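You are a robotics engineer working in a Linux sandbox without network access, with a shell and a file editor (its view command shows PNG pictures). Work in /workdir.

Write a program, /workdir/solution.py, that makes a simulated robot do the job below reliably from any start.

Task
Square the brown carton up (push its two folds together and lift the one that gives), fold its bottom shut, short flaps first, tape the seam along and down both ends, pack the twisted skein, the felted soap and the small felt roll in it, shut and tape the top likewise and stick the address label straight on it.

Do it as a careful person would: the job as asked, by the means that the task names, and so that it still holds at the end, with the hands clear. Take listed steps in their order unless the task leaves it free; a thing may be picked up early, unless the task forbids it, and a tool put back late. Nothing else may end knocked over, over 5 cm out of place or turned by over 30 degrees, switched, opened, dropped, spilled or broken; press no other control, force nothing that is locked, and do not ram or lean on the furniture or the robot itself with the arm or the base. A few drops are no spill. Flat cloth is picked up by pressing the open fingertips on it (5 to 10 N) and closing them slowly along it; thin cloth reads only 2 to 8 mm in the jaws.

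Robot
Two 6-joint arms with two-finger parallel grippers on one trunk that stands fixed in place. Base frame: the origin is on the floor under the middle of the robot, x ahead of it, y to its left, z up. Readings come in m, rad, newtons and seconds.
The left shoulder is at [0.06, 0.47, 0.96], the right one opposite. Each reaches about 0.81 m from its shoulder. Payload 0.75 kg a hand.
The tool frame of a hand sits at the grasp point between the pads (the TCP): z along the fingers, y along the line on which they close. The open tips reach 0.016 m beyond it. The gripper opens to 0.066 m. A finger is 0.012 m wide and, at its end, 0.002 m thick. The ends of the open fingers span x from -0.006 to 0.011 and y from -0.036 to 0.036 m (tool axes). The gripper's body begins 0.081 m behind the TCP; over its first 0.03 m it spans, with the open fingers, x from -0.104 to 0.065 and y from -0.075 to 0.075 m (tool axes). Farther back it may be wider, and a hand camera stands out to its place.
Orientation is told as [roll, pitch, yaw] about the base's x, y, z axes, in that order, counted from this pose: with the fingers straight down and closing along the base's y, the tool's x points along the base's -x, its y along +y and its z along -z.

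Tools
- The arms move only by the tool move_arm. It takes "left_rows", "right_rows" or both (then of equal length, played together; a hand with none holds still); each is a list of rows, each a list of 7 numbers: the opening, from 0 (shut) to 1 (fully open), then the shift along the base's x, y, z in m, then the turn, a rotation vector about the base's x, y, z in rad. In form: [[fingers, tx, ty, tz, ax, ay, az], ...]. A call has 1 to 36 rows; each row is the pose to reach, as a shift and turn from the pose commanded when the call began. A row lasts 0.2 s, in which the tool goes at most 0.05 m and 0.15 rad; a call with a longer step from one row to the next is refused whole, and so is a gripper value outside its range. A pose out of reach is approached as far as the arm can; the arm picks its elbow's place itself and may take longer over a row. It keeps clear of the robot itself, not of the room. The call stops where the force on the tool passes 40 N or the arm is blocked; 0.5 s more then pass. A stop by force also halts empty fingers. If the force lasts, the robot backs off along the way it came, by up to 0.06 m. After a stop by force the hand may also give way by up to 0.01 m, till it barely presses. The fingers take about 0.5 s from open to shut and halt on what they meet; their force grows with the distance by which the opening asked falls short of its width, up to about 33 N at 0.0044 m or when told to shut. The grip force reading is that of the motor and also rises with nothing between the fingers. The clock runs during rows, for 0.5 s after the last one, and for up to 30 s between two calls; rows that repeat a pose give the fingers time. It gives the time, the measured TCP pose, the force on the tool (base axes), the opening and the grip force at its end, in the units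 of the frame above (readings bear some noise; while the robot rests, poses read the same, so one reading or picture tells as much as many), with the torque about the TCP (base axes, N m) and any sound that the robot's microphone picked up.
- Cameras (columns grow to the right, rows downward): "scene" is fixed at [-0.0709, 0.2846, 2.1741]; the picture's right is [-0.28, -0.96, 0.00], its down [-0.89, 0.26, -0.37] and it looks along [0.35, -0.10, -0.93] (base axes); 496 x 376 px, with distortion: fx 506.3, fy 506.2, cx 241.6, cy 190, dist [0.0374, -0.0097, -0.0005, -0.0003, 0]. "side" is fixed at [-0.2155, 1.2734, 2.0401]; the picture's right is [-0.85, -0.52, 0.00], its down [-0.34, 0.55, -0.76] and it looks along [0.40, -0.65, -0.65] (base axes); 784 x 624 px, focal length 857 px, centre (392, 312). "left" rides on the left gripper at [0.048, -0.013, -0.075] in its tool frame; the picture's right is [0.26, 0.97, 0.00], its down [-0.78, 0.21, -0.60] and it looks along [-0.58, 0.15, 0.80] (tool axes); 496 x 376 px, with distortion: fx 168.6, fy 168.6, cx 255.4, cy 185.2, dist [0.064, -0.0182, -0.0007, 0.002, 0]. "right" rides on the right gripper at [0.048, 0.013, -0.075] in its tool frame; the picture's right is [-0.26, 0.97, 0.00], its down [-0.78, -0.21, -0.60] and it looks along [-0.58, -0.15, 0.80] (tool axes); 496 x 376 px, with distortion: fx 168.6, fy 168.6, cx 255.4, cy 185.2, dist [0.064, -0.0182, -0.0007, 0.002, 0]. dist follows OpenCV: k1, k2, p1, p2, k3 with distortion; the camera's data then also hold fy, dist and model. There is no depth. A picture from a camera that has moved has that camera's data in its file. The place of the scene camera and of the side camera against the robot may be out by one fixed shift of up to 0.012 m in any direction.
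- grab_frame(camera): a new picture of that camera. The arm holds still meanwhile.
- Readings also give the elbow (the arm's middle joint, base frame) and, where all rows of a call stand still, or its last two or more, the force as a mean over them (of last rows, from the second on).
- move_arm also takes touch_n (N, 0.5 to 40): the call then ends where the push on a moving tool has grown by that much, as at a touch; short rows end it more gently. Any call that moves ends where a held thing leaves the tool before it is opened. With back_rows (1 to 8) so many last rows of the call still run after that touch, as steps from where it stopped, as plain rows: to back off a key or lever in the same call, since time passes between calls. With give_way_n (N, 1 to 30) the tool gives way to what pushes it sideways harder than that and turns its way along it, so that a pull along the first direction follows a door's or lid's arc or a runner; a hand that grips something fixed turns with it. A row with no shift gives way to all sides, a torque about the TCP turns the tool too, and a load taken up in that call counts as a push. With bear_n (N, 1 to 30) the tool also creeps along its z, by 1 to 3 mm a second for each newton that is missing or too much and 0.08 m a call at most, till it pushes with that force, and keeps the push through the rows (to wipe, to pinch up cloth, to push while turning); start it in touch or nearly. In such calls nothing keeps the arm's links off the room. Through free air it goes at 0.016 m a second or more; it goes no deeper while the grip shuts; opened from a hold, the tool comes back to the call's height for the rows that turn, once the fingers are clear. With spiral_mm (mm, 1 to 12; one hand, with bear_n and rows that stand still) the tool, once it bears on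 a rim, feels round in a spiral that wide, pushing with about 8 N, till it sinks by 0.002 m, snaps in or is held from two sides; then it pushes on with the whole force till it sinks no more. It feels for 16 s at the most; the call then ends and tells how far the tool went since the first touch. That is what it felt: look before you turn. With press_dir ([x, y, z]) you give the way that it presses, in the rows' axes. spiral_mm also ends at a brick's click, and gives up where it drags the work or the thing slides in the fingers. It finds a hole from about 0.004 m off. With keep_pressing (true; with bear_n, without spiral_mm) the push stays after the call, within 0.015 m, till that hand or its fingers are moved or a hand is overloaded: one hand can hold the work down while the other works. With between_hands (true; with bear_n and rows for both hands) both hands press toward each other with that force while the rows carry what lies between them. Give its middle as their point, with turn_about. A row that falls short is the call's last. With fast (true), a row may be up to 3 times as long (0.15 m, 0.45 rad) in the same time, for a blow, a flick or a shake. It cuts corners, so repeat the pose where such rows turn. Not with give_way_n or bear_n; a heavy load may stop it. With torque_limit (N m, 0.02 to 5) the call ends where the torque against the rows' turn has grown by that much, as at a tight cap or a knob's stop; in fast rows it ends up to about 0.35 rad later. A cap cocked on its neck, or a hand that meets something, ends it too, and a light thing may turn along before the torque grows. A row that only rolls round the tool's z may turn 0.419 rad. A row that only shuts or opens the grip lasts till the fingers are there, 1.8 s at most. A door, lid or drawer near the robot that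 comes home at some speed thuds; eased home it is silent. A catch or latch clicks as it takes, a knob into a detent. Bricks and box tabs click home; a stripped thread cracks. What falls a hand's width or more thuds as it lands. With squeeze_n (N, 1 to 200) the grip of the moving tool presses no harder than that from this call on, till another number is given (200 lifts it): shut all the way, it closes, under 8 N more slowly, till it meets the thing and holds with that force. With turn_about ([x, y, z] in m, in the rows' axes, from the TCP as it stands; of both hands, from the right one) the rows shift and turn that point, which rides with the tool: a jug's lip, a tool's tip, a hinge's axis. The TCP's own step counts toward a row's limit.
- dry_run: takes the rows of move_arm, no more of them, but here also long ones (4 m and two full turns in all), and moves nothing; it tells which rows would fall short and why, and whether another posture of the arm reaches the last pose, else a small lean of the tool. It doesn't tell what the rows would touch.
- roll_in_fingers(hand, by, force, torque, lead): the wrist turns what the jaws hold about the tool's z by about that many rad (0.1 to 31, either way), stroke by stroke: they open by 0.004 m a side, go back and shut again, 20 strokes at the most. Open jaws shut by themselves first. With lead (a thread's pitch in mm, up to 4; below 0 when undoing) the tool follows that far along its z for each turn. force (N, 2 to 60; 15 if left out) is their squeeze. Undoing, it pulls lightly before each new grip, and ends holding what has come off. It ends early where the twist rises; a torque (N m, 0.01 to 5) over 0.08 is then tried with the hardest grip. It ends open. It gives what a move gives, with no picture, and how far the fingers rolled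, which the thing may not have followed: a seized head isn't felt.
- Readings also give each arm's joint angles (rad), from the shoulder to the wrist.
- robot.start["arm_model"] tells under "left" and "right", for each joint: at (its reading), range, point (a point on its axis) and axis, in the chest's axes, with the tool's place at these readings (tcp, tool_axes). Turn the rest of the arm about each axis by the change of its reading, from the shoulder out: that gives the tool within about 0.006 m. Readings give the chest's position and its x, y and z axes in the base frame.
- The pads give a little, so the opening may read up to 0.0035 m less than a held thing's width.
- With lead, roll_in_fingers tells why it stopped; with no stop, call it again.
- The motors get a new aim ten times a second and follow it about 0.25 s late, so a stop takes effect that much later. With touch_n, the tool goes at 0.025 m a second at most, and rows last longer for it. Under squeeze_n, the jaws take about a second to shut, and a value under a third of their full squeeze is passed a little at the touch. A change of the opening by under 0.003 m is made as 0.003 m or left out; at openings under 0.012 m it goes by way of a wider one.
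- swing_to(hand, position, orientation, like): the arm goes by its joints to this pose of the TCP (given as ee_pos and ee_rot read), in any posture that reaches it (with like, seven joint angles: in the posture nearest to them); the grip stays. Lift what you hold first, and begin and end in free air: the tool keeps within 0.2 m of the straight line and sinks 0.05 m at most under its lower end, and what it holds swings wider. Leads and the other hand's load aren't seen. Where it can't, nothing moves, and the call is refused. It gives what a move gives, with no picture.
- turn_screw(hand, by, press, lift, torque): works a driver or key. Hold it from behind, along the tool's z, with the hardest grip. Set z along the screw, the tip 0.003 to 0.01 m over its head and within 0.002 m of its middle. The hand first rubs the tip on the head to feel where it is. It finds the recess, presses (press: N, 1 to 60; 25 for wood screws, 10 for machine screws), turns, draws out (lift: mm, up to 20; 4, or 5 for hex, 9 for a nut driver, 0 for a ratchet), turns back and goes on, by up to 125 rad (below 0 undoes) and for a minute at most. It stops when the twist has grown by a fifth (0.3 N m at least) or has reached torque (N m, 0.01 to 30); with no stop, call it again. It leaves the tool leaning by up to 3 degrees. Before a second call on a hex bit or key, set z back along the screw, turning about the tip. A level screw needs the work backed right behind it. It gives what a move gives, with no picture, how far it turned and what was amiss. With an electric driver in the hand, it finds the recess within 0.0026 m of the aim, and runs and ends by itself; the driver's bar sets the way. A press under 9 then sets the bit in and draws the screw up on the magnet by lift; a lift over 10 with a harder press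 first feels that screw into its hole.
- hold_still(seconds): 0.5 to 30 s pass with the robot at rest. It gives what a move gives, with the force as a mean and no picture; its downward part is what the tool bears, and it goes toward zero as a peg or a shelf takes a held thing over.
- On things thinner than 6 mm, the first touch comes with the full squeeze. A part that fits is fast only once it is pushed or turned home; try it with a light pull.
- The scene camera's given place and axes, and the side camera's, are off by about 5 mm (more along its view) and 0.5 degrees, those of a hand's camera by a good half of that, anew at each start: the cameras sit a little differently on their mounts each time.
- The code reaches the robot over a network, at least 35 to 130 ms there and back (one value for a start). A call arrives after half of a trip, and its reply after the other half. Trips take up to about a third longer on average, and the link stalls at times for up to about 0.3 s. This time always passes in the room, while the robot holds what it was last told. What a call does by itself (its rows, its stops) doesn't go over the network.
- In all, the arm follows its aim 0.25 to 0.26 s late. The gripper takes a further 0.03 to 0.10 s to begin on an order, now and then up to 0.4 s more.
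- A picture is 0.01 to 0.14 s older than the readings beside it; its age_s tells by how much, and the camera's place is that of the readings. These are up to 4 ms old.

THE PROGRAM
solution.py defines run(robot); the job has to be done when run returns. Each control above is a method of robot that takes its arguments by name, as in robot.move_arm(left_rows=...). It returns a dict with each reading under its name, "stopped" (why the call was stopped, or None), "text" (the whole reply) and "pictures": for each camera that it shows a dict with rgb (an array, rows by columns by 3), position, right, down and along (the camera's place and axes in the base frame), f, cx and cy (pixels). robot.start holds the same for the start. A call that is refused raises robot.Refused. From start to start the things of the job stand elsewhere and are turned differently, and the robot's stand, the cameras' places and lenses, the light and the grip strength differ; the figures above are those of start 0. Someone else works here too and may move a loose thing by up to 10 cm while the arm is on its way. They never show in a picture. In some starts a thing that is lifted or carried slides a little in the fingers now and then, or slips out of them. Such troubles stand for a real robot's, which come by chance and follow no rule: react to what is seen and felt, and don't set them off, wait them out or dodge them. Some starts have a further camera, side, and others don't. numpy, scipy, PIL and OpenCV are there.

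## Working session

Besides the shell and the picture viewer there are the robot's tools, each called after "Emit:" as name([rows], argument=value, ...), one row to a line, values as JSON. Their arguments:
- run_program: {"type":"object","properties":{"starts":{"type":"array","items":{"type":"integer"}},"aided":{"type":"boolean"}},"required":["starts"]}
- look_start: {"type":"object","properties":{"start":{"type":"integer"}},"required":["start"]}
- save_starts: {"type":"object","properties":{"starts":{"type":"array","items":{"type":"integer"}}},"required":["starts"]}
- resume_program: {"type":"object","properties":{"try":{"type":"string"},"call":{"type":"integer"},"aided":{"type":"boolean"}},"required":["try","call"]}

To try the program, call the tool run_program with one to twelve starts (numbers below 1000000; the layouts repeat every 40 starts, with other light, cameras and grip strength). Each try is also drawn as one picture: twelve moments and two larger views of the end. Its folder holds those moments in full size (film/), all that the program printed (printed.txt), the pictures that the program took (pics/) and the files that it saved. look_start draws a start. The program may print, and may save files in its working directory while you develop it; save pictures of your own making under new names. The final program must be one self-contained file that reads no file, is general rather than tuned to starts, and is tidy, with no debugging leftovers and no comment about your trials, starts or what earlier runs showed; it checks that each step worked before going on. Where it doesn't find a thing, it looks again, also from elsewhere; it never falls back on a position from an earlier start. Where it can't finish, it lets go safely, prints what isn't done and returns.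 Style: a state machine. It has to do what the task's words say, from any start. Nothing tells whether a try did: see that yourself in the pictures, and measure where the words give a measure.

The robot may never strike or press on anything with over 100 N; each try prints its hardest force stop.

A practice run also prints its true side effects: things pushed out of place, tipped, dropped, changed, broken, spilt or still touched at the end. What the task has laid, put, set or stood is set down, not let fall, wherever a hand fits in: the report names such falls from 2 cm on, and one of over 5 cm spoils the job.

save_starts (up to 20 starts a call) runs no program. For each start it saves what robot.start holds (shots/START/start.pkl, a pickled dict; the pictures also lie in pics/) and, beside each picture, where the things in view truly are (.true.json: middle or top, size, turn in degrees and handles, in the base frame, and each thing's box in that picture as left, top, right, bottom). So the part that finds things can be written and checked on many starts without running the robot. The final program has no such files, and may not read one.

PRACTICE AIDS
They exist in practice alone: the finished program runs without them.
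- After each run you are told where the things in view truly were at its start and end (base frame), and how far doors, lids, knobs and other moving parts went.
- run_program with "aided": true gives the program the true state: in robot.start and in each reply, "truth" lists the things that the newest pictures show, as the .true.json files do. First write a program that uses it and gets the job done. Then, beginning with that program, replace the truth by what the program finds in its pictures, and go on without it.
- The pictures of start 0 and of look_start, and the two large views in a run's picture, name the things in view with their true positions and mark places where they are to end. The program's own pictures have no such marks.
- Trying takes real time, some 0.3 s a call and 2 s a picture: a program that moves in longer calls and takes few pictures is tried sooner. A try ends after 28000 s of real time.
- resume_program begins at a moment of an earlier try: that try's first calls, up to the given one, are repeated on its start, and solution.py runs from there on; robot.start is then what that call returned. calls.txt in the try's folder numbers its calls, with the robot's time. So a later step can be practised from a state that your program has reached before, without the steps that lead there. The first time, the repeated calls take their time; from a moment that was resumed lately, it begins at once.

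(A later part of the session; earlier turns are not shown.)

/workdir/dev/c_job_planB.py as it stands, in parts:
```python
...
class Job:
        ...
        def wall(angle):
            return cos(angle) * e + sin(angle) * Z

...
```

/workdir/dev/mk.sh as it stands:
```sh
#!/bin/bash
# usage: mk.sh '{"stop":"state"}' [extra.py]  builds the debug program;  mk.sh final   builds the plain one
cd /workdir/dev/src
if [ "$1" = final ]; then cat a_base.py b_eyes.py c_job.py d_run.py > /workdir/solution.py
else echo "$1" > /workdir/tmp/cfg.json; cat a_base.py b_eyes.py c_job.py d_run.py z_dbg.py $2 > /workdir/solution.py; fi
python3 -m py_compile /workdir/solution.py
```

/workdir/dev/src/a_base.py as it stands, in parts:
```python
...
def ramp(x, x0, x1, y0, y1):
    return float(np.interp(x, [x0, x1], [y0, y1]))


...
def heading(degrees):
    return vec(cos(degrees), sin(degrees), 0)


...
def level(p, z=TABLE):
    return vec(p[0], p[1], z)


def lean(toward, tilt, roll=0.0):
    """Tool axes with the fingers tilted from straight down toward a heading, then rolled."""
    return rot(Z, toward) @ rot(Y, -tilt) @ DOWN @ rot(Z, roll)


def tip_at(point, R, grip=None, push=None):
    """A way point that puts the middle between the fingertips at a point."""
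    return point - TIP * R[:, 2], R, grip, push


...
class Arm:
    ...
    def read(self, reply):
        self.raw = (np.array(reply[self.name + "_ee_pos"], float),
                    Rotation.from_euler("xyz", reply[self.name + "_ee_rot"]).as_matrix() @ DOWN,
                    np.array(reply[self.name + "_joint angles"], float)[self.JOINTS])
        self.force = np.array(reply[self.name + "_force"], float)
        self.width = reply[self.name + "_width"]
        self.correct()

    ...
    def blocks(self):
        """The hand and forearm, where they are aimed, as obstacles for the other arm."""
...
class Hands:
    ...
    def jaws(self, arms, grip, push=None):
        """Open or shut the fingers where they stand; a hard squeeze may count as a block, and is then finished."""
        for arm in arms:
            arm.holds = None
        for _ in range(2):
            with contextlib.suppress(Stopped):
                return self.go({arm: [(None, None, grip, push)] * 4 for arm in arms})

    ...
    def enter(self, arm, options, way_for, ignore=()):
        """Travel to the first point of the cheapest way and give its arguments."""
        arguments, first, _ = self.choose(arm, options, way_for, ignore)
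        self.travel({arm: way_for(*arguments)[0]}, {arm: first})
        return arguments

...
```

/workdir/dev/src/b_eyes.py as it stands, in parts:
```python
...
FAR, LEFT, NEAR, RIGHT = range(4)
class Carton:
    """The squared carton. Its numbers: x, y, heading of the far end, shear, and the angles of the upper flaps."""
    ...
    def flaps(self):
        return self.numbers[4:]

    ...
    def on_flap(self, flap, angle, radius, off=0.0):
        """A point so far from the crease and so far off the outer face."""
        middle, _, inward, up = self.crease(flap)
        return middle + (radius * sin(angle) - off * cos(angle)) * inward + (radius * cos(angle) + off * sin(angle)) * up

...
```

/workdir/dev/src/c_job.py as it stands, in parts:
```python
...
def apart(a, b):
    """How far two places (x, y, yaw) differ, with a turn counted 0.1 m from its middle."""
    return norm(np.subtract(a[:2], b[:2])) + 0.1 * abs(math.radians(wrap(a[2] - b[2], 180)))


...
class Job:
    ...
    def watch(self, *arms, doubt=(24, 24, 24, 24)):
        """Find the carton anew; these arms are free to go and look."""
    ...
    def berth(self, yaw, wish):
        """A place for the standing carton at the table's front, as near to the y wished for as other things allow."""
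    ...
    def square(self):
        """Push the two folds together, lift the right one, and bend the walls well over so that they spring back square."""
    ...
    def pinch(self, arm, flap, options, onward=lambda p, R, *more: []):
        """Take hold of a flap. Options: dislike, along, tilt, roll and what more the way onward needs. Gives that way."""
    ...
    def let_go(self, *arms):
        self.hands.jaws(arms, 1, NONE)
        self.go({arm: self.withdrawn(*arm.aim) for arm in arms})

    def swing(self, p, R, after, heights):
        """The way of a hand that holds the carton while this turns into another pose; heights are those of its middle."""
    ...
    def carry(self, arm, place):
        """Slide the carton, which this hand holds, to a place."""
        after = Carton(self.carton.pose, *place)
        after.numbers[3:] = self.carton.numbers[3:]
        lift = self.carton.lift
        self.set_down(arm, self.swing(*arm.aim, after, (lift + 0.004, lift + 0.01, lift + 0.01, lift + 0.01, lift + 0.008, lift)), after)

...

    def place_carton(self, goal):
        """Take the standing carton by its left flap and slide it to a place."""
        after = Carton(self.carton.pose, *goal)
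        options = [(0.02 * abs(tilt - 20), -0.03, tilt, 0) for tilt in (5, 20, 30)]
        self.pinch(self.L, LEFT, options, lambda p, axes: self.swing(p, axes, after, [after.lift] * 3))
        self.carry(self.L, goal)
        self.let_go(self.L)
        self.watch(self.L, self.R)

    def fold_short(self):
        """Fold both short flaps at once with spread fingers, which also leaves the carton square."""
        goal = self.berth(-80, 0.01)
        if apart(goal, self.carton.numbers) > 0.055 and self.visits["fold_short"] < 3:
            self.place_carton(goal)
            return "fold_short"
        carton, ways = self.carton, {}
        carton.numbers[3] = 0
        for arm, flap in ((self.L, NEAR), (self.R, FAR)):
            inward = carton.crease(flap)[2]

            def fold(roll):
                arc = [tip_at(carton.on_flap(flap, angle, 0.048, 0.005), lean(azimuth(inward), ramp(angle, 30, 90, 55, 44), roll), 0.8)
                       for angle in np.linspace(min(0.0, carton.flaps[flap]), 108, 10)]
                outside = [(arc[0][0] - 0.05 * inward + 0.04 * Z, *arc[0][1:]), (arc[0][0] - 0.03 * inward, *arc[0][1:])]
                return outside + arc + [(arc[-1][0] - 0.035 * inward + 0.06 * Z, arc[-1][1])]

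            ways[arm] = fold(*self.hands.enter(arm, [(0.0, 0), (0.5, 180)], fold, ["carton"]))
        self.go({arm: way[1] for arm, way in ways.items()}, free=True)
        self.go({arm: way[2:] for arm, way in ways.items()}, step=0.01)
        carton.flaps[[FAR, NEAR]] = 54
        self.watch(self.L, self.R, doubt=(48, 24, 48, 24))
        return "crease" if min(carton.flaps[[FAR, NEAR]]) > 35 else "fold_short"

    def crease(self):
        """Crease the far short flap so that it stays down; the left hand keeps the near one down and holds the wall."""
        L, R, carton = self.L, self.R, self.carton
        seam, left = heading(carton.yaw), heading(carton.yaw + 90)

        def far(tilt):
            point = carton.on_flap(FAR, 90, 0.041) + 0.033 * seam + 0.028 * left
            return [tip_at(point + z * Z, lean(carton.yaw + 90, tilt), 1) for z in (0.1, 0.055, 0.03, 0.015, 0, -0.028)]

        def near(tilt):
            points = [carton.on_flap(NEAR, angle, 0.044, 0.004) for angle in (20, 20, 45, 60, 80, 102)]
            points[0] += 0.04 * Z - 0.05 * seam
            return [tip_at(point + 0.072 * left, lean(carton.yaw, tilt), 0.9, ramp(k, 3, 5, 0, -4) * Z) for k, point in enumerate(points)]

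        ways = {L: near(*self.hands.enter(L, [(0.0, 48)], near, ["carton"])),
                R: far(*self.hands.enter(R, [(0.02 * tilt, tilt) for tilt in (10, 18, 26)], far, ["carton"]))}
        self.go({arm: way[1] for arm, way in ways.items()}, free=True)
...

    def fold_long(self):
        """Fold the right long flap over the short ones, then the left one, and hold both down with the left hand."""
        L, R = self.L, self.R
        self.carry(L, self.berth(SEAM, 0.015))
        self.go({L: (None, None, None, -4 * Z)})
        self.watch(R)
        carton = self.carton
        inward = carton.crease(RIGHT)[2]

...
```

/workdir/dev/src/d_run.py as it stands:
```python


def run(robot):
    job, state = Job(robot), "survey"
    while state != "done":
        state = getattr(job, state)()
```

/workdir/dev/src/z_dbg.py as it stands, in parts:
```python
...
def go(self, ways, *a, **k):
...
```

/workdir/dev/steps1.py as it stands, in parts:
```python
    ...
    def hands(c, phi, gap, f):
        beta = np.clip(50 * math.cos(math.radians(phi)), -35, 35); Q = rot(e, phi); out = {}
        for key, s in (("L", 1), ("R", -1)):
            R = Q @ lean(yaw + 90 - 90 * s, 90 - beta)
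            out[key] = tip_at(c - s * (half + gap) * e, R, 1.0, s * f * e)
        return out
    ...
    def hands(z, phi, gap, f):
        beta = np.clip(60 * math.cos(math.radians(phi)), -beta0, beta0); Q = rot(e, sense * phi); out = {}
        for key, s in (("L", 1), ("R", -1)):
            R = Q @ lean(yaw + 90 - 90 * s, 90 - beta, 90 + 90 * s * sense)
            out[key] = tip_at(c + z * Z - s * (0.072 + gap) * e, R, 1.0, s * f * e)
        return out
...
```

```bash
cd /workdir; cat dev/steps1.py; cat dev/gunlib.py
```

```text
TABLE = 0.74
def square(b, c, yaw, end=140):
    e = heading(yaw); n = np.cross(Z, e); c = vec(c[0], c[1], 0.74)
    RL = lean(yaw, 13); RR = lean(yaw + 180, 18)
    pl = c - 0.121 * e; pr = c + 0.261 * e
    b.go(L=tip_at(pl + 0.10 * Z, RL, 0.6), R=tip_at(pr + 0.10 * Z, RR, 0), free="LR")
    b.go(L=tip_at(pl + 0.02 * Z, RL), R=tip_at(pr + 0.02 * Z, RR), step=0.02, free="LR")
    b.go(L=tip_at(pl + 0.001 * Z, RL), R=tip_at(pr, RR), step=0.004)
    zl, zr = b.L.tip[2] - 0.74, b.R.tip[2] - 0.74 + 0.0045
    b.go(L=tip_at(pl + zl * Z, RL), R=tip_at(pr + zr * Z, RR), step=0.005)
    b.go(L=tip_at(pl + 0.013 * e + zl * Z, RL, None, 2 * e), R=tip_at(pr - 0.013 * e + zr * Z, RR, None, -2 * e), step=0.005)
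    pl, pr = b.L.tip.copy(), b.R.tip.copy()
    def slide(th):
        return np.interp(th, [30, 90], [0, 0.08]) * e
    def arc(th):
        t = math.radians(th)
        return pr + slide(th) + 0.14 * (math.cos(t) - 1) * e + (0.14 * math.sin(t) - np.interp(th, [30, 90], [0, 0.025])) * Z
    def force(th):
        return np.interp(th, [0, 10, 30, 60, 90], [17, 15, 10, 7, 6])
    def at(ts):
        b.go(L=[tip_at(pl + slide(t) + np.interp(t, [30, 90], [0, 0.008]) * Z, lean(yaw, np.interp(t, [30, 85], [13, 52])), None, force(t) * e) for t in ts],
             R=[tip_at(arc(t), lean(yaw + 180, np.interp(t, [40, 90], [18, 0])), None, -force(t) * e) for t in ts], step=0.01)
    at([0, 2, 4, 6, 8, 10]); at([14, 18, 22, 26, 30]); at([40, 50, 60, 70, 80, 90]); b.show(90); b.tr()
    top = b.R.tip.copy(); RR = b.R.aim[1]
    b.go(R=tip_at(top - 0.004 * Z, RR, None, -5 * e - 10 * Z), step=0.005)
    b.go(L=[tip_at(b.L.tip + 0.03 * Z - 0.06 * e, b.L.aim[1], None, 0 * e), tip_at(pl + 0.18 * Z - 0.1 * e, RL)], free="L")
    def over(th, push):
        t = math.radians(th)
        return tip_at(top + 0.125 * math.cos(t) * e + 0.125 * (math.sin(t) - 1) * Z - 0.004 * Z, lean(yaw + 160, np.interp(th, [100, 140], [0, 25])) @ rot(Z, -20), None, push)
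    b.go(R=[over(t, np.interp(t, [90, 120], [1, 0.3]) * (-4 * e - 10 * Z)) for t in range(95, end + 1, 5)], step=0.01); b.show(end, "R"); b.tr()
    b.go(R=[over(t, 0 * e) for t in range(end, 69, -10)], step=0.02); b.show(end, "R"); b.tr()
    b.go(R=(b.R.aim[0] + 0.03 * e + 0.08 * Z,), free="R")

def roll(b, c0, c1, yaw, half, phi0, phi1, lift, force=5.0, peek=False):
    """c0, c1: grip centre before and after; the axis runs along heading(yaw) from the left hand to the right."""
    e = heading(yaw)
    def hands(c, phi, gap, f):
        beta = np.clip(50 * math.cos(math.radians(phi)), -35, 35); Q = rot(e, phi); out = {}
        for key, s in (("L", 1), ("R", -1)):
            R = Q @ lean(yaw + 90 - 90 * s, 90 - beta)
            out[key] = tip_at(c - s * (half + gap) * e, R, 1.0, s * f * e)
        return out
    def go(poses, **k):
        return b.go(L=[p["L"] for p in poses], R=[p["R"] for p in poses], **k)
    b.travel(**hands(c0 + 0.10 * Z, phi0, 0.04, 0)); b.joints()
    go([hands(c0, phi0, 0.03, 0)], free="LR"); b.show("beside")
    go([hands(c0, phi0, 0.005, 0), hands(c0, phi0, 0.0, force)], step=0.01); b.show("squeezed"); b.tr()
    way = []
    for k in np.linspace(0, 1, 13):
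        way.append(hands(c0 + (c1 - c0) * k + lift(k) * Z, phi0 + (phi1 - phi0) * k, 0, force))
    for part in (way[:4], way[4:9], way[9:]):
        go(part, step=0.02); b.show("rolling"); b.tr(); b.joints()
    go([hands(c1, phi1, 0, force)], step=0.008); b.show("down"); b.tr()
    go([hands(c1, phi1, 0.0, 0), hands(c1, phi1, 0.04, 0)], step=0.01, free="LR"); b.tr()
    go([hands(c1 + 0.12 * Z, phi1, 0.06, 0)], free="LR")

def stand_up(b, c, yaw, goal, goal_yaw):
    """c: middle of the wall that lies on the table."""
    e = heading(yaw); n = np.cross(Z, e); mid = vec(c[0], c[1], TABLE + 0.0735)
    R = lean(yaw + 90, 45); p = mid + 0.107 * e - 0.095 * n
    b.travel(R=(p - 0.05 * R[:, 2] + 0.03 * Z - 0.02 * n, R, 1)); b.joints()
    b.go(R=(p - 0.04 * R[:, 2], R), free="R")
    b.go(R=(p, R), step=0.015); b.show("at flap", "R")
    b.go(R=[(None, None, 0)] * 4); b.show("pinched", "R"); b.tr()
    way = []
    for k in np.linspace(0, 1, 13)[1:]:
        Q = rot(Z, (goal_yaw - yaw) * k) @ rot(e, -90 * k)
        z = np.interp(k, [0, 0.25, 0.6, 1], [0.0735, 0.17, 0.19, 0.16])
        m = mid + (goal - mid) * k; m[2] = TABLE + z
        way.append((m + Q @ (p - mid), Q @ R))
    for part in (way[:4], way[4:8], way[8:]):
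        b.go(R=part, free="R"); b.show("turning", "R"); b.tr(); b.joints()
    b.go(R=(way[-1][0] - 0.039 * Z, None, None, -2 * Z), step=0.01); b.show("down", "R"); b.tr()
    b.go(R=[(None, None, 1, 0 * Z)] * 3); b.tr()
    b.go(R=(b.R.aim[0] - 0.07 * b.R.aim[1][:, 2],), free="R")

def frame(b, fresh=True):
    """Middle on the table, heading of the long sides, heading of the short sides (both mod 180)."""
    for cam in ("side", "scene") if fresh else ():
        b.look(cam); T = b.truth
        if "brown carton" in T:
            break
    T = b.known
    c, e = np.array(T["brown carton"]["centre"]), heading(T["brown carton"]["yaw"])
    n = np.cross(Z, e); n *= np.sign(n @ (np.array(T["brown carton inside"]["top"]) - c))
    th = math.radians(next((t["now"] if "back" not in k else 180 - t["now"] for k, t in b.truth.items() if k.endswith("wall")), 90))
    d = math.cos(th) * e + math.sin(th) * n
    c = c + 0.07 * d + 0.002 * n; c[2] = TABLE
    return c, azimuth(e), azimuth(d)

def fold(b, c, d, normal, half, rim, r=0.05, tilt=58, grip=0.5, stops=(20, 45, 70, 90), keep=False):
    """d: from the middle to the left hand's crease; normal: that flap's outward normal."""
    def at(th, s):
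        t = math.radians(th); off = 0.006
        n = s * normal
        return tip_at(c + s * half * d + rim * Z - (r * math.sin(t) - off * math.cos(t)) * n + (r * math.cos(t) + off * math.sin(t)) * Z, lean(azimuth(-n), tilt), grip)
    def go(ts, **k):
        return b.go(L=[at(t, 1) for t in ts], R=[at(t, -1) for t in ts], **k)
    def out(s, gap, up):
        p, R, g, _ = at(0, s)
        return p + gap * s * normal + up * Z, R, g
    b.travel(L=out(1, 0.05, 0.06), R=out(-1, 0.05, 0.06)); b.joints()
    b.go(L=out(1, 0.03, 0), R=out(-1, 0.03, 0), free="LR")
    last = 0
    for end in stops:
        go(list(range(last, end, 10)) + [end], step=0.012); last = end; b.show(f"{end} {tang(b.L, normal):.1f} {tang(b.R, normal):.1f}"); b.tr()
    if not keep:
        go(range(end, -1, -15), step=0.02)
        b.go(L=out(1, 0.04, 0.05), R=out(-1, 0.04, 0.05), free="LR"); b.tr()

def tang(a, d):
    r = a.p - a.shoulder; t = unit(vec(-r[1], r[0], 0)); return a.force @ t / (t @ d)

def yaw_by(b, c, across, rim, angle, goal):
    """Pinch the long flap on the side of across and turn the carton about its middle."""
    R = lean(azimuth(across) + 90, 0); p = c + 0.072 * across + (rim + 0.055) * Z
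    R = min((R, R @ rot(Z, 180)), key=lambda R: sum(b.R.cost(min(b.R.postures(c + Q @ (p - c), Q @ R)[0], key=b.R.cost)) for Q in (np.eye(3), rot(Z, angle))))
    b.travel(R=(p + 0.07 * Z, R, 1)); b.joints(); b.go(R=(p, R), step=0.015); b.go(R=[(None, None, 0)] * 4); b.show("pinch", "R")
    b.go(R=[(c + (goal - c) * k + rot(Z, angle * k) @ (p - c) + np.interp(k, [0, 0.2, 0.8, 1], [0.01, 0.02, 0.02, 0]) * Z, rot(Z, angle * k) @ R) for k in np.linspace(0, 1, 11)], step=0.02); b.joints(); b.tr()
    b.go(R=[(None, None, 1)] * 3); b.go(R=(b.R.aim[0] + 0.07 * Z,), free="R")

def crease(b, key, w, n, side, depth=0.024):
    """w: middle of the crease; n: inward; side: level and along the crease, away from the robot."""
    R = lean(azimuth(side), 10)
    def at(x, z, grip=1):
        return tip_at(w + 0.028 * side + (x - 0.036) * n + z * Z, R, grip)
    b.travel(**{key: at(-0.045, 0.11)})
    b.go(**{key: at(-0.035, 0.048)}, free=key)
    for way in ([at(0.0, 0.048), at(0.02, 0.044)], [at(0.038, 0.03), at(0.042, 0.0)], [at(0.042, -depth)]):
        b.go(**{key: way}, step=0.012); b.show("fold", key); b.tr()
    b.go(**{key: [at(0.036, -depth, g) for g in (0.8, 0.6, 0.4, 0.2, 0, 0, 0)]}); b.show("crease", key); b.tr()

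def pinch(b, key, p, side, down=4):
    R = lean(azimuth(side), 0); arm = getattr(b, key)
    R = min((R, R @ rot(Z, 180)), key=lambda R: arm.cost(min(arm.postures(p, R)[0], key=arm.cost)))
    b.travel(**{key: (p + 0.07 * Z, R, 1)}); b.go(**{key: (p, R)}, step=0.015); b.go(**{key: [(None, None, 0)] * 4}); b.go(**{key: (None, None, None, -down * Z)})

def let_go(b, keys, up=0.07):
    b.go(**{k: [(None, None, 1, 0 * Z)] * 3 for k in keys}); b.go(**{k: (getattr(b, k).aim[0] + up * Z,) for k in keys}, free=keys)

def recrease(b, key, w, n, side, depth=0.026):
    R = lean(azimuth(side), 10)
    def at(x, z, grip=1):
        return tip_at(w + 0.028 * side + (x - 0.036) * n + z * Z, R, grip)
    b.travel(**{key: at(0.042, 0.10)})
    b.go(**{key: at(0.042, 0.04)}, free=key)
    b.go(**{key: at(0.042, -depth)}, step=0.012); b.show("fold", key); b.tr()
    for _ in range(3):
        if not b.go(**{key: [at(0.036, -depth, 0)] * 5}):
            break
    b.show("crease", key); b.tr()

def push_long(b, key, w, n, stops, r=0.055, tilt=55, grip=0.5):
    R = lean(azimuth(n), tilt)
    def at(th):
        t = math.radians(th); off = 0.005
        return tip_at(w + (r * math.sin(t) - off * math.cos(t)) * n + (r * math.cos(t) + off * math.sin(t)) * Z, R, grip)
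    b.travel(**{key: (at(0)[0] - 0.05 * n + 0.05 * Z, R, grip)}); b.joints()
    b.go(**{key: (at(0)[0] - 0.03 * n, R)}, free=key)
    last = 0
    for end in stops:
        b.go(**{key: [at(t) for t in list(range(last, end, 10)) + [end]]}, step=0.012); last = end; b.show(f"{end} {tang(getattr(b, key), n):.1f}", key); b.tr()

def vee(b, key, w, n, stops, r=0.045, tilt=45, press=12, start=0):
    """Push a long flap in with the upper finger; the lower one ends at the wall."""
    arm = getattr(b, key)
    R = min((lean(azimuth(n), tilt, s) for s in (90, -90)), key=lambda R: arm.cost(min(arm.postures(w, R)[0], key=arm.cost)))
    up = R[:, 1] * np.sign(R[2, 1])
    def at(th, f=0, r=r):
        t = math.radians(th); off = 0.004
        return tip_at(w + (r * math.sin(t) - off * math.cos(t)) * n + (r * math.cos(t) + off * math.sin(t)) * Z - 0.034 * up, R, 1, -f * Z)
    def arc(th):
        return at(th, np.interp(th, [45, 90], [0, press]), np.interp(th, [45, 90], [0.056, r]))
    b.travel(**{key: (arc(start)[0] - 0.05 * n + 0.05 * Z, R, 1)}); b.joints()
    b.go(**{key: (arc(start)[0] - 0.03 * n, R)}, free=key)
    last = start
    for end in stops:
        b.go(**{key: [arc(t) for t in list(range(last, end, 10)) + [end]]}, step=0.012); last = end; b.show(f"{end} {tang(arm, n):.1f}", key); b.tr()

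def straddle(b, c, ya):
    s = heading(ya); n = heading(ya + 90); w = c - 0.07 * n + 0.171 * Z + 0.065 * s
    R = lean(ya + 180, 35)
    def at(th):
        t = math.radians(th); r = np.interp(th, [0, 90], [0.055, 0.048]); g = np.interp(th, [30, 90], [1, 0.6])
        return tip_at(w + (r * math.sin(t) - 0.002 * math.cos(t) + 0.033 * g) * n + (r * math.cos(t) + 0.003 * math.sin(t)) * Z, R, g, np.interp(th, [0, 20, 60, 90], [0, 1, 1, 1]) * 6 * math.cos(t) * n - np.interp(th, [0, 60, 90], [0, 6, 16]) * Z)
    b.go(L=[(b.L.aim[0], None, 1, 0 * Z)] * 3)
    b.go(L=at(0), free="L"); b.show("0", "L"); b.tr()
    for ts in ((10, 20, 30, 45), (55, 65, 75, 85, 90)):
        b.go(L=[at(t) for t in ts], step=0.01); b.show(ts[-1], "L"); b.tr()

def steady(b, key, w, n, r=0.04, press=12):
    arm = getattr(b, key)
    R = min((lean(azimuth(n), 45, s) for s in (90, -90)), key=lambda R: arm.cost(min(arm.postures(w, R)[0], key=arm.cost)))
    up = R[:, 1] * np.sign(R[2, 1]); p = w + r * n + 0.002 * Z - 0.034 * up
    b.travel(**{key: tip_at(p + 0.04 * Z - 0.02 * n, R, 1)})
    b.go(**{key: tip_at(p + 0.015 * Z, R)}, free=key)
    b.go(**{key: tip_at(p, R, 1, -press * Z)}, step=0.006)

def flip(b, c, ya, force=12.0, sense=-1, beta0=40):
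    """Squeeze the long walls and turn end over end; ya heads to the near end."""
    e = heading(ya + 90); yaw = ya + 90
    def hands(z, phi, gap, f):
        beta = np.clip(60 * math.cos(math.radians(phi)), -beta0, beta0); Q = rot(e, sense * phi); out = {}
        for key, s in (("L", 1), ("R", -1)):
            R = Q @ lean(yaw + 90 - 90 * s, 90 - beta, 90 + 90 * s * sense)
            out[key] = tip_at(c + z * Z - s * (0.072 + gap) * e, R, 1.0, s * f * e)
        return out
    def go(poses, **k):
        return b.go(L=[p["L"] for p in poses], R=[p["R"] for p in poses], **k)
    z0 = 0.10
    b.travel(**hands(z0 + 0.10, 0, 0.05, 0), like={'R': vec(0.8, 0, 2, -0.4, -0.4, -2.5)}); b.joints()
    go([hands(z0, 0, 0.03, 0)], free="LR"); b.show("beside")
    go([hands(z0, 0, 0.005, 0), hands(z0, 0, 0.0, force)], step=0.01); b.show(f"squeezed {tang(b.L, e):.1f} {tang(b.R, e):.1f}"); b.tr()
    go([hands(z0 + 0.07, 0, 0.0, force)], step=0.015); b.show("lifted"); b.tr()
    for a in (0, 60, 120):
        go([hands(z0 + 0.07, phi, 0, force) for phi in range(a + 15, a + 61, 15)], step=0.02); b.show(f"{a + 60} {tang(b.L, e):.1f} {tang(b.R, e):.1f}"); b.tr(); b.joints()
    go([hands(0.175 - z0, 180, 0, force)], step=0.012); b.show("down"); b.tr()
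    go([hands(0.175 - z0, 180, 0.0, 0), hands(0.175 - z0, 180, 0.04, 0)], step=0.01, free="LR"); b.tr()
    go([hands(0.2, 180, 0.07, 0)], free="LR")

def tip_on_end(b, c, ya, force=10.0, grip=0.7, z0=0.13, off=0.05):
    s = heading(ya); e = heading(ya + 90)
    def hands(phi, gap, f, up=0.0):
        t = math.radians(phi); out = {}
        g = c + (0.11 * phi / 90 - off) * s + (z0 * math.cos(t) + (0.107 + off) * math.sin(t) + up) * Z
        for key, k in (("L", 1), ("R", -1)):
            R = lean(azimuth(k * e), 86, k * (phi - 30))
            out[key] = tip_at(g - k * (0.0735 + gap) * e, R, grip, k * f * e)
        return out
    def go(poses, **k):
        return b.go(L=[p["L"] for p in poses], R=[p["R"] for p in poses], **k)
    b.travel(**hands(0, 0.05, 0, 0.05)); b.joints()
    go([hands(0, 0.025, 0)], free="LR")
    go([hands(0, 0.003, 0), hands(0, 0, force)], step=0.01); b.show("squeezed"); b.tr()
    go([hands(phi, 0, force, 0.015) for phi in (0, 15, 30, 45)], step=0.02); b.show("45"); b.tr(); b.joints()
    go([hands(phi, 0, force, 0.015) for phi in (60, 75, 90)], step=0.02); b.show("90"); b.tr(); b.joints()
    go([hands(90, 0, force, -0.004)], step=0.008); b.show("down"); b.tr()
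    go([hands(90, 0, 0, -0.004), hands(90, 0.04, 0)], step=0.01, free="LR"); b.tr()
    go([hands(90, 0.05, 0, 0.12)], free="LR")
    return c + (0.11 - off + 0.1745 - z0) * s

def set_upright(b, foot, ya, goal, goal_ya, tilt=55, roll=180):
    s = heading(ya); e = heading(ya + 90)
    p = foot - 0.15 * s + 0.137 * Z + 0.072 * e; R = lean(ya, tilt, roll)
    b.travel(R=(p - 0.06 * R[:, 2] + 0.05 * Z, R, 1)); b.joints()
    b.go(R=(p - 0.05 * R[:, 2], R), free="R")
    b.go(R=(p, R), step=0.015); b.show("at flap", "R")
    b.go(R=[(None, None, 0)] * 4); b.show("pinched", "R"); b.tr()
    end = goal + 0.03 * heading(goal_ya) + 0.072 * heading(goal_ya + 90)
    def at(phi, up):
        t = math.radians(phi); q = p + (end - p) * phi / 90; q[2] = TABLE + 0.137 * math.cos(t) + 0.15 * math.sin(t) + up
        return q, rot(Z, (goal_ya - ya) * phi / 90) @ rot(e, phi) @ R
    for part in ((0, 15, 30), (45, 60), (75, 90)):
        b.go(R=[at(phi, 0.03) for phi in part], step=0.025); b.show(part[-1], "R"); b.tr(); b.joints()
    b.go(R=(*at(90, 0), None, -2 * Z), step=0.01); b.show("down", "R"); b.tr()
    b.go(R=[(None, None, 1, 0 * Z)] * 3); b.tr()
    b.go(R=(b.R.aim[0] - 0.07 * b.R.aim[1][:, 2],), free="R"); b.tr()
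ROLLER = vec(0.1415, -0.0505, 0)
HANDLE = vec(-0.093, -0.018, 0)
def align(a, b):
    c = np.cross(unit(a), unit(b))
    return turn(c / max(norm(c), 1e-9) * math.atan2(norm(c), unit(a) @ unit(b)))
class Held:
    def __init__(self, b, g, yaw):
        self.b = b; G = rot(Z, yaw)
        self.R = b.R.R.T @ G; self.p = b.R.R.T @ (g + G @ ROLLER - b.R.p)
    def now(self):
        a = self.b.R
        return a.p + a.R @ self.p, a.R @ self.R
    def fix(self, apply=True, tag=""):
        self.b.look("side"); t = self.b.truth.get("teal tape gun")
        if not t:
            self.b.look("left"); t = self.b.truth.get("teal tape gun")
        a = self.b.R; r, G = self.now()
        c, h = np.array(t["centre"]), np.array(t["handles"][0])
        G2 = align(G @ HANDLE, h - c) @ G; r2 = c + G2 @ ROLLER
        box = ""
        if "brown carton" in self.b.truth:
            cc, ya, _ = frame(self.b, False); s = heading(ya); fl = [round(v["now"]) for k, v in sorted(self.b.truth.items()) if k.endswith(("back bottom flap", "front bottom flap"))]
            box = f"s,n,z {(1000 * vec((r2 - cc) @ s, (r2 - cc) @ heading(ya + 90), r2[2] - 0.9145)).round(0)} psi {wrap(math.degrees(math.atan2(G2[2, 0], G2[:, 0] @ s)) + 180) - 180:.0f} box {cc[:2].round(3)} {ya} {fl}"
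        print(f"   {tag} {box} off {(G.T @ (r2 - r) * 1000).round(0)} F {a.force.round(0)}")
        if apply:
            self.R, self.p = a.R.T @ G2, a.R.T @ (r2 - a.p)
    def at(self, point, s, psi):
        u = math.cos(math.radians(psi)) * s + math.sin(math.radians(psi)) * Z; w = np.cross(Z, s)
        R = np.column_stack([u, np.cross(w, u), w]) @ self.R.T
        return point - R @ self.p, R
def take_gun(b, du=-0.05, tilt=35, dz=0.0, roll=180):
    t = b.gun() or b.gun("scene") or b.gun("right") or dict(centre=[0.481, -0.309, 0.769], yaw=-6); g = np.array(t["centre"]); yaw = t["yaw"]
    u, v = heading(yaw), heading(yaw + 90)
    p = g + du * u - 0.018 * v + dz * Z; R = lean(yaw, tilt, roll)
    b.travel(R=(p + 0.12 * Z, R, 1)); b.joints()
    b.go(R=(p + 0.04 * Z, R, 1), free="R")
    b.go(R=(p, R), step=0.015)
    b.go(R=[(None, None, 0)] * 4)
    h = Held(b, g, yaw)
    b.go(R=(p + 0.12 * Z, R, None, 3.5 * Z), step=0.02); h.fix(tag="lifted")
    return h
def nominal(b, tilt=35, du=-0.05, roll=180):
    h = Held(b, vec(0, 0, 0), 0); Rg = lean(0, tilt, roll)
    h.R, h.p = Rg.T, Rg.T @ (ROLLER - vec(du, -0.018, 0))
    return h
def tape(b):
    return {k: v for k, v in b.truth.items() if "tape" in k and "gun" not in k}
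def put_gun(b, h, g, yaw):
    G = rot(Z, yaw); R = G @ h.R.T; p = g + G @ ROLLER - R @ h.p
    b.travel(R=(p + 0.15 * Z, R, 0, 3.5 * Z)); b.joints(); h.fix(True, "over home")
    R = G @ h.R.T; p = g + G @ ROLLER - R @ h.p
    R = lean(yaw, 35, 180); p = g + G @ vec(-0.05, -0.018, 0) + (p - g - G @ vec(-0.05, -0.018, 0)) * vec(1, 1, 0)
    b.go(R=(p + 0.07 * Z, R), free="R"); b.go(R=(p + 0.004 * Z, R, None, 0 * Z), step=0.008); b.show("gun down", "R"); b.gun()
    b.go(R=[(None, None, 1)] * 3); b.go(R=(p + 0.12 * Z, R), free="R"); b.gun()
```

```bash
cd /workdir/dev; for f in e19 e21 e22 e23 e24 e28 e29 e30; do echo "--- $f"; cat $f.py; done
```

```text
--- e19
def run(robot):
    b = Hands(robot)
    c, ya, yb = frame(b); print(c, ya, yb)
    b.go(R=(b.R.p - 0.1 * Y,), free="R")
    p = c - 0.072 * heading(yb) - 0.03 * heading(ya) + 0.225 * Z; R = lean(ya + 180, 0)
    b.travel(L=(p + 0.08 * Z, R, 1)); b.joints(); b.go(L=(p, R), step=0.015); b.go(L=[(None, None, 0)] * 4)
    b.go(L=[(p + 0.01 * Z, R), (p + 0.01 * Z - 0.1 * Y + 0.02 * X, R), (p - 0.1 * Y + 0.02 * X, R, None, -4 * Z)], step=0.015)
    c, ya, yb = frame(b); print(c, ya, yb); b.tr()
    crease(b, "R", c + 0.105 * heading(ya) + 0.167 * Z, heading(yb + 90), heading(yb))
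    let_go(b, "R", 0.12); b.tr()
    robot.hold_still(seconds=10); b.tr()
    b.dump()
--- e21
def run(robot):
    b = Hands(robot); b.L.grip = 0
    c, ya, yb = frame(b); print(c, ya, yb)
    recrease(b, "R", c + 0.105 * heading(ya) + 0.167 * Z, heading(yb + 90), heading(yb))
    let_go(b, "L", 0.06)
    c, ya, yb = frame(b)
    recrease(b, "L", c - 0.105 * heading(ya) + 0.167 * Z, heading(yb - 90), heading(yb))
    let_go(b, "LR", 0.12); b.tr()
    b.go(R=(b.R.p - 0.12 * Y,), free="R")
    c, ya, yb = frame(b); print(c, ya, yb)
    p = c - 0.072 * heading(yb) + 0.225 * Z; R = lean(ya + 180, 0)
    b.travel(L=(p + 0.08 * Z, R, 1)); b.joints(); b.go(L=(p, R), step=0.015); b.go(L=[(None, None, 0)] * 4)
    goal = vec(0.38, 0, TABLE); angle = -190 - ya
    b.go(L=[(c + (goal - c) * k + rot(Z, angle * k) @ (p - c) + np.interp(k, [0, 0.2, 0.8, 1], [0.01, 0.02, 0.02, 0]) * Z, rot(Z, angle * k) @ R) for k in np.linspace(0, 1, 11)], step=0.02); b.joints()
    b.go(L=(None, None, None, -5 * Z))
    c, ya, yb = frame(b); print(c, ya, yb); b.tr()
    n = heading(ya - 90)
    push_long(b, "R", c - 0.07 * n + 0.171 * Z, n, (20, 45, 70, 90))
    b.dump()
--- e22
def run(robot):
    b = Hands(robot); b.L.grip = 0; b.R.grip = 0.5
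    b.go(R=(b.R.p - 0.003 * Z, None, None, -15 * Z)); b.show("press"); b.tr()
    let_go(b, "L", 0.06)
    c, ya, yb = frame(b); print(c, ya, yb); b.tr()
    n = heading(ya + 90)
    push_long(b, "L", c - 0.07 * n + 0.171 * Z, n, (20, 45, 70, 90))
    b.go(L=(b.L.p + 0.09 * Z - 0.03 * n,), R=(b.R.p + 0.09 * Z + 0.03 * n, None, None, 0 * Z), free="LR"); b.tr()
    b.go(R=(b.R.p - 0.12 * Y,), free="R")
    c, ya, yb = frame(b); print(c, ya, yb); a = heading(ya + 180)
    R = lean(azimuth(a), 40)
    def at(z, grip, f=0):
        return tip_at(c - 0.06 * a + (0.175 + z) * Z, R, grip, -f * Z)
    b.travel(L=at(0.09, 1)); b.joints(); b.go(L=at(0.05, 1), free="L")
    for z, g, f in ((0.025, 1, 3), (0.01, 1, 8), (0, 1, 15), (0, 0.6, 15), (0, 0.6, 20)):
        b.go(L=at(z, g, f), step=0.008); b.show((z, g, f), "L"); b.tr()
    b.dump()
--- e23
def run(robot):
    b = Hands(robot); b.L.grip = 0; b.R.grip = 0.5
    b.go(R=(b.R.p + 0.06 * Z - 0.07 * Y,), free="R")
    c, ya, yb = frame(b); print(c, ya, yb); b.tr()
    n = heading(ya - 90)
    vee(b, "R", c - 0.07 * n + 0.171 * Z, n, (90,), start=40)
    let_go(b, "L", 0.06)
    c, ya, yb = frame(b); print(c, ya, yb); b.tr()
    n = heading(ya + 90)
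    vee(b, "L", c - 0.07 * n + 0.171 * Z, n, (20, 45, 70, 90))
    a = heading(ya + 180)
    for d in (0.02, -0.02, 0):
        b.go(L=(b.L.aim[0] + 0 * a, None, None, -12 * Z + 300 * d * a), step=0.005); b.show(f"{d} {tang(b.L, a):.1f} {tang(b.R, a):.1f}"); b.tr()
    b.dump()
--- e24
def run(robot):
    b = Hands(robot); b.L.push = b.R.push = 0 * Z
    c, ya, yb = frame(b); print(c, ya, yb)
    s = heading(ya); n = heading(ya + 90); top = c + 0.1745 * Z
    b.go(R=(b.R.p - 0.002 * Z, None, None, -12 * Z))
    b.go(L=(b.L.p + 0.07 * Z - 0.04 * n,), free="L"); b.tr()
    R = lean(ya + 180, 40)
    at = top + 0.07 * s
    b.travel(L=tip_at(at + 0.08 * Z - 0.02 * n, R, 0.6)); b.joints()
    b.go(L=tip_at(at + 0.04 * Z - 0.02 * n, R, 0.6), free="L"); b.show("over", "L"); b.tr()
    b.go(L=tip_at(at + 0.002 * Z, R, 0.6, -18 * Z), step=0.01); b.show("down", "L"); b.tr()
    b.go(R=(b.R.p + 0.08 * Z + 0.06 * n, None, None, 0 * Z), free="R"); b.show("alone", "L"); b.tr(); b.look("left")
    b.travel(R=(vec(0.42, -0.3, 0.95), lean(-6, 45), 1))
    h = take_gun(b)
    far = top - 0.119 * s
    b.go(R=(b.R.aim[0] + 0.12 * Z,), free="R")
    b.travel(R=h.at(far - 0.04 * s + 0.03 * Z, s, -70)); b.joints(); h.fix(tag="behind")
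    b.go(R=h.at(far - 0.02 * s - 0.05 * Z, s, -70), free="R"); h.fix(tag="near wall"); b.look("left")
    print(repr(h.p), repr(h.R))
    b.dump()
--- e28
def run(robot):
    b = Hands(robot); b.L.grip = 0.6
    c, ya, yb = frame(b); print(c, ya, yb)
    s = heading(ya); n = heading(ya + 90); top = c + 0.1745 * Z
    h = take_gun(b); b.look("right")
    far = top - 0.119 * s
    b.go(R=(b.R.aim[0] + 0.08 * Z,), free="R")
    b.travel(R=h.at(far - 0.025 * s - 0.03 * Z + 0.16 * n, s, -90)); b.joints(); h.fix(tag="beside")
    b.go(R=h.at(far - 0.02 * s - 0.05 * Z + 0.03 * n, s, -90), free="R"); h.fix(tag="near wall")
    b.go(R=h.at(far - 0.01 * s - 0.055 * Z, s, -90), free="R"); h.fix(tag="near wall"); b.joints()
    b.go(R=(*h.at(far - 0.055 * Z, s, -90), None, 3.5 * Z + 3 * s), step=0.005); h.fix(False, f"pressed {tang(b.R, s):.1f}"); b.tr()
    for z in (-0.035, -0.015):
        b.go(R=h.at(far + z * Z, s, -90), step=0.005); h.fix(False, f"{z} {tang(b.R, s):.1f}"); b.tr()
    edge = top - 0.107 * s
    b.go(R=[(*h.at(edge + 0.012 * d, s, -90), None, 3.5 * Z - (3 + 5 * d[2]) * d) for d in (-s, unit(Z - 2 * s), unit(Z - s), unit(2 * Z - s), Z)], step=0.005); h.fix(False, "edge"); b.tr()
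    b.go(R=h.at(edge + 0.012 * Z + 0.04 * s, s, -90), step=0.008); h.fix(False, f"top {tang(b.R, s):.1f}"); b.tr(); b.look("left"); b.look("right"); b.look("scene")
    b.dump()
--- e29
def run(robot):
    b = Hands(robot); b.L.grip = 0.6; b.R.grip = 0
    c, ya, yb = frame(b)
    s = heading(ya); n = heading(ya + 90); top = c + 0.1745 * Z
    h = nominal(b, 52); h.fix()
    edge = top - 0.107 * s
    b.R.push = 3.5 * Z
    b.R.cmd = b.R.command(b.R.p, b.R.R, b.R.q, b.R.drag)
    b.go(R=(*h.at(edge - 0.012 * s - 0.05 * Z, s, -93), None, 3.5 * Z + 7 * s), step=0.005); h.fix(False, f"pressed {tang(b.R, s):.1f}")
    b.go(R=h.at(edge - 0.012 * s - 0.03 * Z, s, -95), step=0.005); h.fix(True, f"-30 {tang(b.R, s):.1f}")
    b.go(R=h.at(edge - 0.012 * s - 0.01 * Z, s, -100), step=0.005); h.fix(False, f"-10 {tang(b.R, s):.1f}")
    b.go(R=h.at(edge - 0.012 * s + 0.004 * Z, s, -108), step=0.005); h.fix(False, f"a {tang(b.R, s):.1f}")
    b.go(R=(*h.at(edge - 0.008 * s + 0.016 * Z, s, -114), None, 3.5 * Z + 4 * s), step=0.005); h.fix(False, "b")
    b.go(R=(*h.at(edge + 0.012 * s + 0.014 * Z, s, -116), None, 1 * Z), step=0.005); h.fix(False, "c")
    if (h.now()[0] - edge) @ s < 0.002:
        return
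    b.go(R=(*h.at(edge + 0.04 * s + 0.012 * Z, s, -116), None, -4 * Z), step=0.008); h.fix(True, "d")
    b.go(R=h.at(top + 0.012 * Z - 0.03 * s, s, -110), step=0.01); h.fix(True, "mid")
    b.go(L=(b.L.p + 0.045 * Z,), step=0.008, free="L"); h.fix(False, "left off")
    b.go(L=(b.L.p - 0.08 * n, None, 1), free="L")
    c, ya, yb = frame(b); s = heading(ya); n = heading(ya + 90); top = c + 0.1745 * Z
    steady(b, "L", top - 0.07 * n - 0.02 * s, n); h.fix(False, "steady")
    for x, psi in ((0.0, -110), (0.03, -115), (0.06, -125), (0.08, -135), (0.10, -150)):
        c, ya, yb = frame(b, False); s = heading(ya); n = heading(ya + 90); top = c + 0.1745 * Z
        b.go(R=h.at(top + 0.012 * Z + x * s, s, psi), step=0.01); h.fix(True, f"{x}")
    edge = top + 0.107 * s
    b.go(R=(*h.at(edge + 0.015 * s + 0.008 * Z, s, -155), None, 1 * Z), step=0.005); h.fix(True, "e")
    b.go(R=(*h.at(edge + 0.012 * s - 0.005 * Z, s, -160), None, 3.5 * Z - 6 * s), step=0.005); h.fix(True, f"f {tang(b.R, s):.1f}")
    for z in (-0.025, -0.045):
        b.go(R=h.at(edge + 0.012 * s + z * Z, s, -160), step=0.006); h.fix(False, f"{z} {tang(b.R, s):.1f}")
    b.joints(); b.look("scene")
    b.dump()
--- e30
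def run(robot):
    b = Hands(robot); b.L.grip = 1; b.R.grip = 0
    c, ya, yb = frame(b)
    s = heading(ya); n = heading(ya + 90); top = c + 0.1745 * Z
    h = nominal(b, 52); h.fix()
    edge = top + 0.107 * s
    b.R.push = 3.5 * Z - 5 * s
    b.R.cmd = b.R.command(b.R.p, b.R.R, b.R.q, b.R.drag)
    at = edge + 0.013 * s - 0.06 * Z
    b.go(R=h.at(at - 0.015 * Z, s, -157), step=0.006); h.fix(False, f"lower {tang(b.R, s):.1f}")
    for psi in (-150, -143, -136, -128):
        b.go(R=h.at(at + (0.004 if psi > -140 else 0) * s, s, psi), step=0.006); h.fix(False, f"{psi} {tang(b.R, s):.1f}")
    for d in (0.01, 0.03):
        b.go(R=(*h.at(at + d * s, s, -128), None, 3.5 * Z), step=0.01); h.fix(False, f"away {d} {tang(b.R, s):.1f}")
    b.go(R=h.at(at + 0.04 * s + 0.12 * Z, s, -120), free="R"); h.fix(False, "up")
    b.go(R=h.at(at + 0.02 * s + 0.14 * Z + 0.2 * n, s, -100), free="R")
    b.go(L=(b.L.p + 0.06 * Z, None, None, 0 * Z), step=0.01, free="L"); b.tr()
    b.travel(L=(top + 0.16 * s + 0.05 * Z, lean(ya + 180, 30), 1)); b.look("left"); b.look("scene")
    b.travel(L=(top - 0.19 * s + 0.06 * Z - 0.04 * n, lean(ya + 160, 45, 180), 1)); b.look("left"); b.joints(); b.tr()
    b.dump()
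```

```bash
cd /workdir/dev/src; python3 - <<'E'
s=open('c_job.py').read()
a=s.index("    def place_carton(self, goal):"); b=s.index("    def fold_long(self):")
new='''    def fold_short(self):
        """Hold the right wall and crease the far flap so that it stays down; the push also brings the walls square."""
        L, R = self.L, self.R
        place = self.berth(-80, 0.02)
        after = Carton(self.carton.pose, *place)
        options = [(0.02 * abs(tilt - 10), -0.045, tilt, 0) for tilt in (0, 10, 20, 30)]
        self.pinch(L, RIGHT, options, lambda p, axes: self.swing(p, axes, after, [after.lift] * 3))
        if apart(place, self.carton.numbers) > 0.025:
            self.carry(L, place)
        self.go({L: (None, None, None, -4 * Z)})
        self.watch(R)
        carton = self.carton
        seam, left = heading(carton.yaw), heading(carton.yaw + 90)
        crease = level(carton.crease(RIGHT)[0], carton.crease(FAR)[0][2]) + 0.107 * seam + 0.1 * left
        outside = np.dot(carton.on_flap(FAR, min(0.0, carton.flaps[FAR]), 0.05) - crease, seam) + 0.035

        def fold(tilt):
            return [tip_at(crease + (0.036 - inside) * seam + z * Z, lean(carton.yaw + 90, tilt), 1) for inside, z in
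                    ((-outside - 0.01, 0.11), (-outside, 0.048), (0, 0.048), (0.02, 0.044), (0.038, 0.03), (0.042, 0), (0.042, -0.028))]

        way = fold(*self.hands.enter(R, [(0.02 * tilt, tilt) for tilt in (10, 18, 26)], fold, ["carton"]))
        self.go({R: way[1]}, free=True)
        self.go({R: way[2:]}, step=0.01)
        self.go({R: [(R.aim[0] + 0.006 * seam, None, grip) for grip in (0.8, 0.6, 0.4, 0.2)]})
        self.hands.jaws([R], 0)
        self.go({R: [(R.aim[0] - (0.033 * grip - 0.004) * seam, None, grip) for grip in (0.2, 0.4, 0.6, 0.6)]})
        carton.numbers[:4], carton.flaps[FAR] = (*(crease - 0.107 * seam - 0.028 * left)[:2], carton.yaw, 0), 125
        self.solid["carton"] = carton.blocks()
        self.let_go(L)
        return "fold_near"

    def fold_near(self):
        """While the right hand backs the far wall, the left one folds the near flap with one finger and takes the left wall."""
        L, R, carton = self.L, self.R, self.carton
        seam, left = heading(carton.yaw), heading(carton.yaw + 90)
        first = min(0.0, carton.flaps[NEAR])

        def fold(tilt):
            points = [carton.on_flap(NEAR, angle, 0.046, 0.004) for angle in (first, first, *np.linspace(first, 108, 9))]
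            points[0] += 0.04 * Z - 0.05 * seam
            points[1] -= 0.03 * seam
            return [tip_at(point + 0.072 * left, lean(carton.yaw, tilt), 0.9, ramp(k, 7, 10, 0, -4) * Z) for k, point in enumerate(points)]

        way = fold(*self.hands.enter(L, [(0.0, 48)], fold, ["carton"]))
        self.go({L: way[1]}, free=True)
        self.go({L: way[2:]}, step=0.01)
        self.hands.jaws([L], 0)
        L.holds = "carton"
        self.go({R: [(R.aim[0] + 0.015 * seam + 0.02 * Z,), (R.aim[0] + 0.015 * seam + 0.12 * Z, None, 1)]}, step=0.02)
        carton.flaps[[FAR, NEAR]] = 92, 98
        self.watch(R)
        return "fold_long"

'''
open('c_job.py','w').write(s[:a]+new+s[b:])
E
cd /workdir; dev/mk.sh '{"fits":1,"stop":"fold_long","peek":["fold_short","fold_near"],"every":2,"cams":["scene"]}'
```

```text
(no output)
```

Emit:
resume_program(try="067_start22", call=66, aided=true)

```text
start 22: the program ran to its end; ended at 163 s after 53 calls; force stops 0; side effects: order front bottom is still touched; picture: runs/072_start22/film.png
truly, at the start (base frame, m): brown carton middle [0.387, 0.214, 0.742], turned -90.0 degrees; twisted skein middle [0.315, 0.48, 0.758], turned -86.0 degrees; brown carton inside top [0.342, 0.214, 0.813], turned -90.0 degrees; felted soap middle [0.4, 0.569, 0.756], turned 125.0 degrees; small felt roll middle [0.471, 0.401, 0.759], turned -5.0 degrees; address label middle [0.445, -0.31, 0.815], turned -90.0 degrees; brown carton back bottom flap middle [0.301, 0.074, 0.751], turned to 0.0 degrees (shut 90.0, open 0.0); brown carton back wall middle [0.387, 0.074, 0.751], turned to 178.0 degrees (shut 90.0, open 0.0); brown carton front bottom flap middle [0.301, 0.214, 0.742], turned to 0.0 degrees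 (shut 90.0, open 0.0); brown carton back top flap middle [0.473, 0.074, 0.751], turned to 0.0 degrees (shut 90.0, open 0.0); brown carton left bottom flap middle [0.305, 0.249, 0.748], turned to 0.0 degrees (shut 90.0, open 0.0); teal tape gun middle [0.439, -0.144, 0.769], turned 6.0 degrees; brown carton left wall middle [0.387, 0.249, 0.748], turned to 2.0 degrees (shut 90.0, open 0.0); brown carton front top flap middle [0.473, 0.214, 0.742], turned to 0.0 degrees (shut 90.0, open 0.0); brown carton left top flap middle [0.469, 0.249, 0.748], turned to 0.0 degrees (shut 90.0, open 0.0); leaflet middle [0.634, 0.42, 0.887], turned -90.0 degrees
truly, at the end (base frame, m): brown carton middle [0.376, 0.155, 0.861], turned -44.0 degrees; twisted skein middle [0.315, 0.48, 0.758], turned -86.0 degrees; brown carton inside top [0.426, 0.206, 0.906], turned -44.0 degrees; felted soap middle [0.4, 0.569, 0.756], turned 125.0 degrees; small felt roll middle [0.471, 0.401, 0.759], turned -5.0 degrees; address label middle [0.445, -0.31, 0.815], turned -90.0 degrees; brown carton front bottom flap middle [0.378, 0.157, 0.948], turned to 5.3 degrees (shut 90.0, open 0.0); brown carton left bottom flap middle [0.367, 0.255, 0.944], turned to 0.4 degrees (shut 90.0, open 0.0); brown carton back bottom flap middle [0.51, 0.207, 0.948], turned to -1.4 degrees (shut 90.0, open 0.0); brown carton right bottom flap middle [0.517, 0.111, 0.943], turned to 9.1 degrees (shut 90.0, open 0.0); brown carton left wall middle [0.367, 0.255, 0.861], turned to 64.6 degrees (shut 90.0, open 0.0); brown carton back wall middle [0.51, 0.207, 0.861], turned to 115.4 degrees (shut 90.0, open 0.0); brown carton right wall middle [0.519, 0.106, 0.861], turned to 64.6 degrees (shut 90.0, open 0.0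); brown carton front top flap middle [0.376, 0.155, 0.775], turned to -0.0 degrees (shut 90.0, open 0.0); brown carton left top flap middle [0.367, 0.255, 0.779], turned to -0.0 degrees (shut 90.0, open 0.0); brown carton right top flap middle [0.519, 0.106, 0.779], turned to -0.0 degrees (shut 90.0, open 0.0)
truly, parts that move: brown carton back bottom flap turns from 90 (shut) to 0 (open) degrees: 0 at the start, -1.4 to 0 on the way, -1.4 at the end; brown carton back wall turns from 90 (shut) to 0 (open) degrees: 178 at the start, 87.9 to 178 on the way, 115.4 at the end; brown carton front bottom flap turns from 90 (shut) to 0 (open) degrees: 0 at the start, 0 to 5.3 on the way, 5.3 at the end; brown carton back top flap turns from 90 (shut) to 0 (open) degrees: 0 at the start, 0 to 0 on the way, 0 at the end; brown carton left bottom flap turns from 90 (shut) to 0 (open) degrees: 0 at the start, 0 to 0.4 on the way, 0.4 at the end; brown carton left wall turns from 90 (shut) to 0 (open) degrees: 2 at the start, 2 to 92.1 on the way, 64.6 at the end; brown carton front top flap turns from 90 (shut) to 0 (open) degrees: 0 at the start, -5 to 1 on the way, -0 at the end; brown carton left top flap turns from 90 (shut) to 0 (open) degrees: 0 at the start, 0 to 0 on the way, -0 at the end
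resumed 071_start22/state066.key fold_short 0.000
  fit 74 bottom up 0.357 0.072 -84 sh-6 q0.83 -3,3,-0@3/-0 -3,5,-0@6/-1 -3,4,-0@18/0 -4,2,-0@4/2 1s
  fit 99 bottom up 0.362 0.111 -95 sh0 q0.35 ? ? 5,-38,-0@94/0 ? 1s
  fit 103 bottom up 0.431 0.199 -47 sh-8 q0.73 -15,14,-0@63/9 -20,33,-0@10/-1 -8,23,-0@122/0 -4,3,-0@5/5 1s
fold_short@66 fold_near@86 fold_long@103 -> fold_long
```

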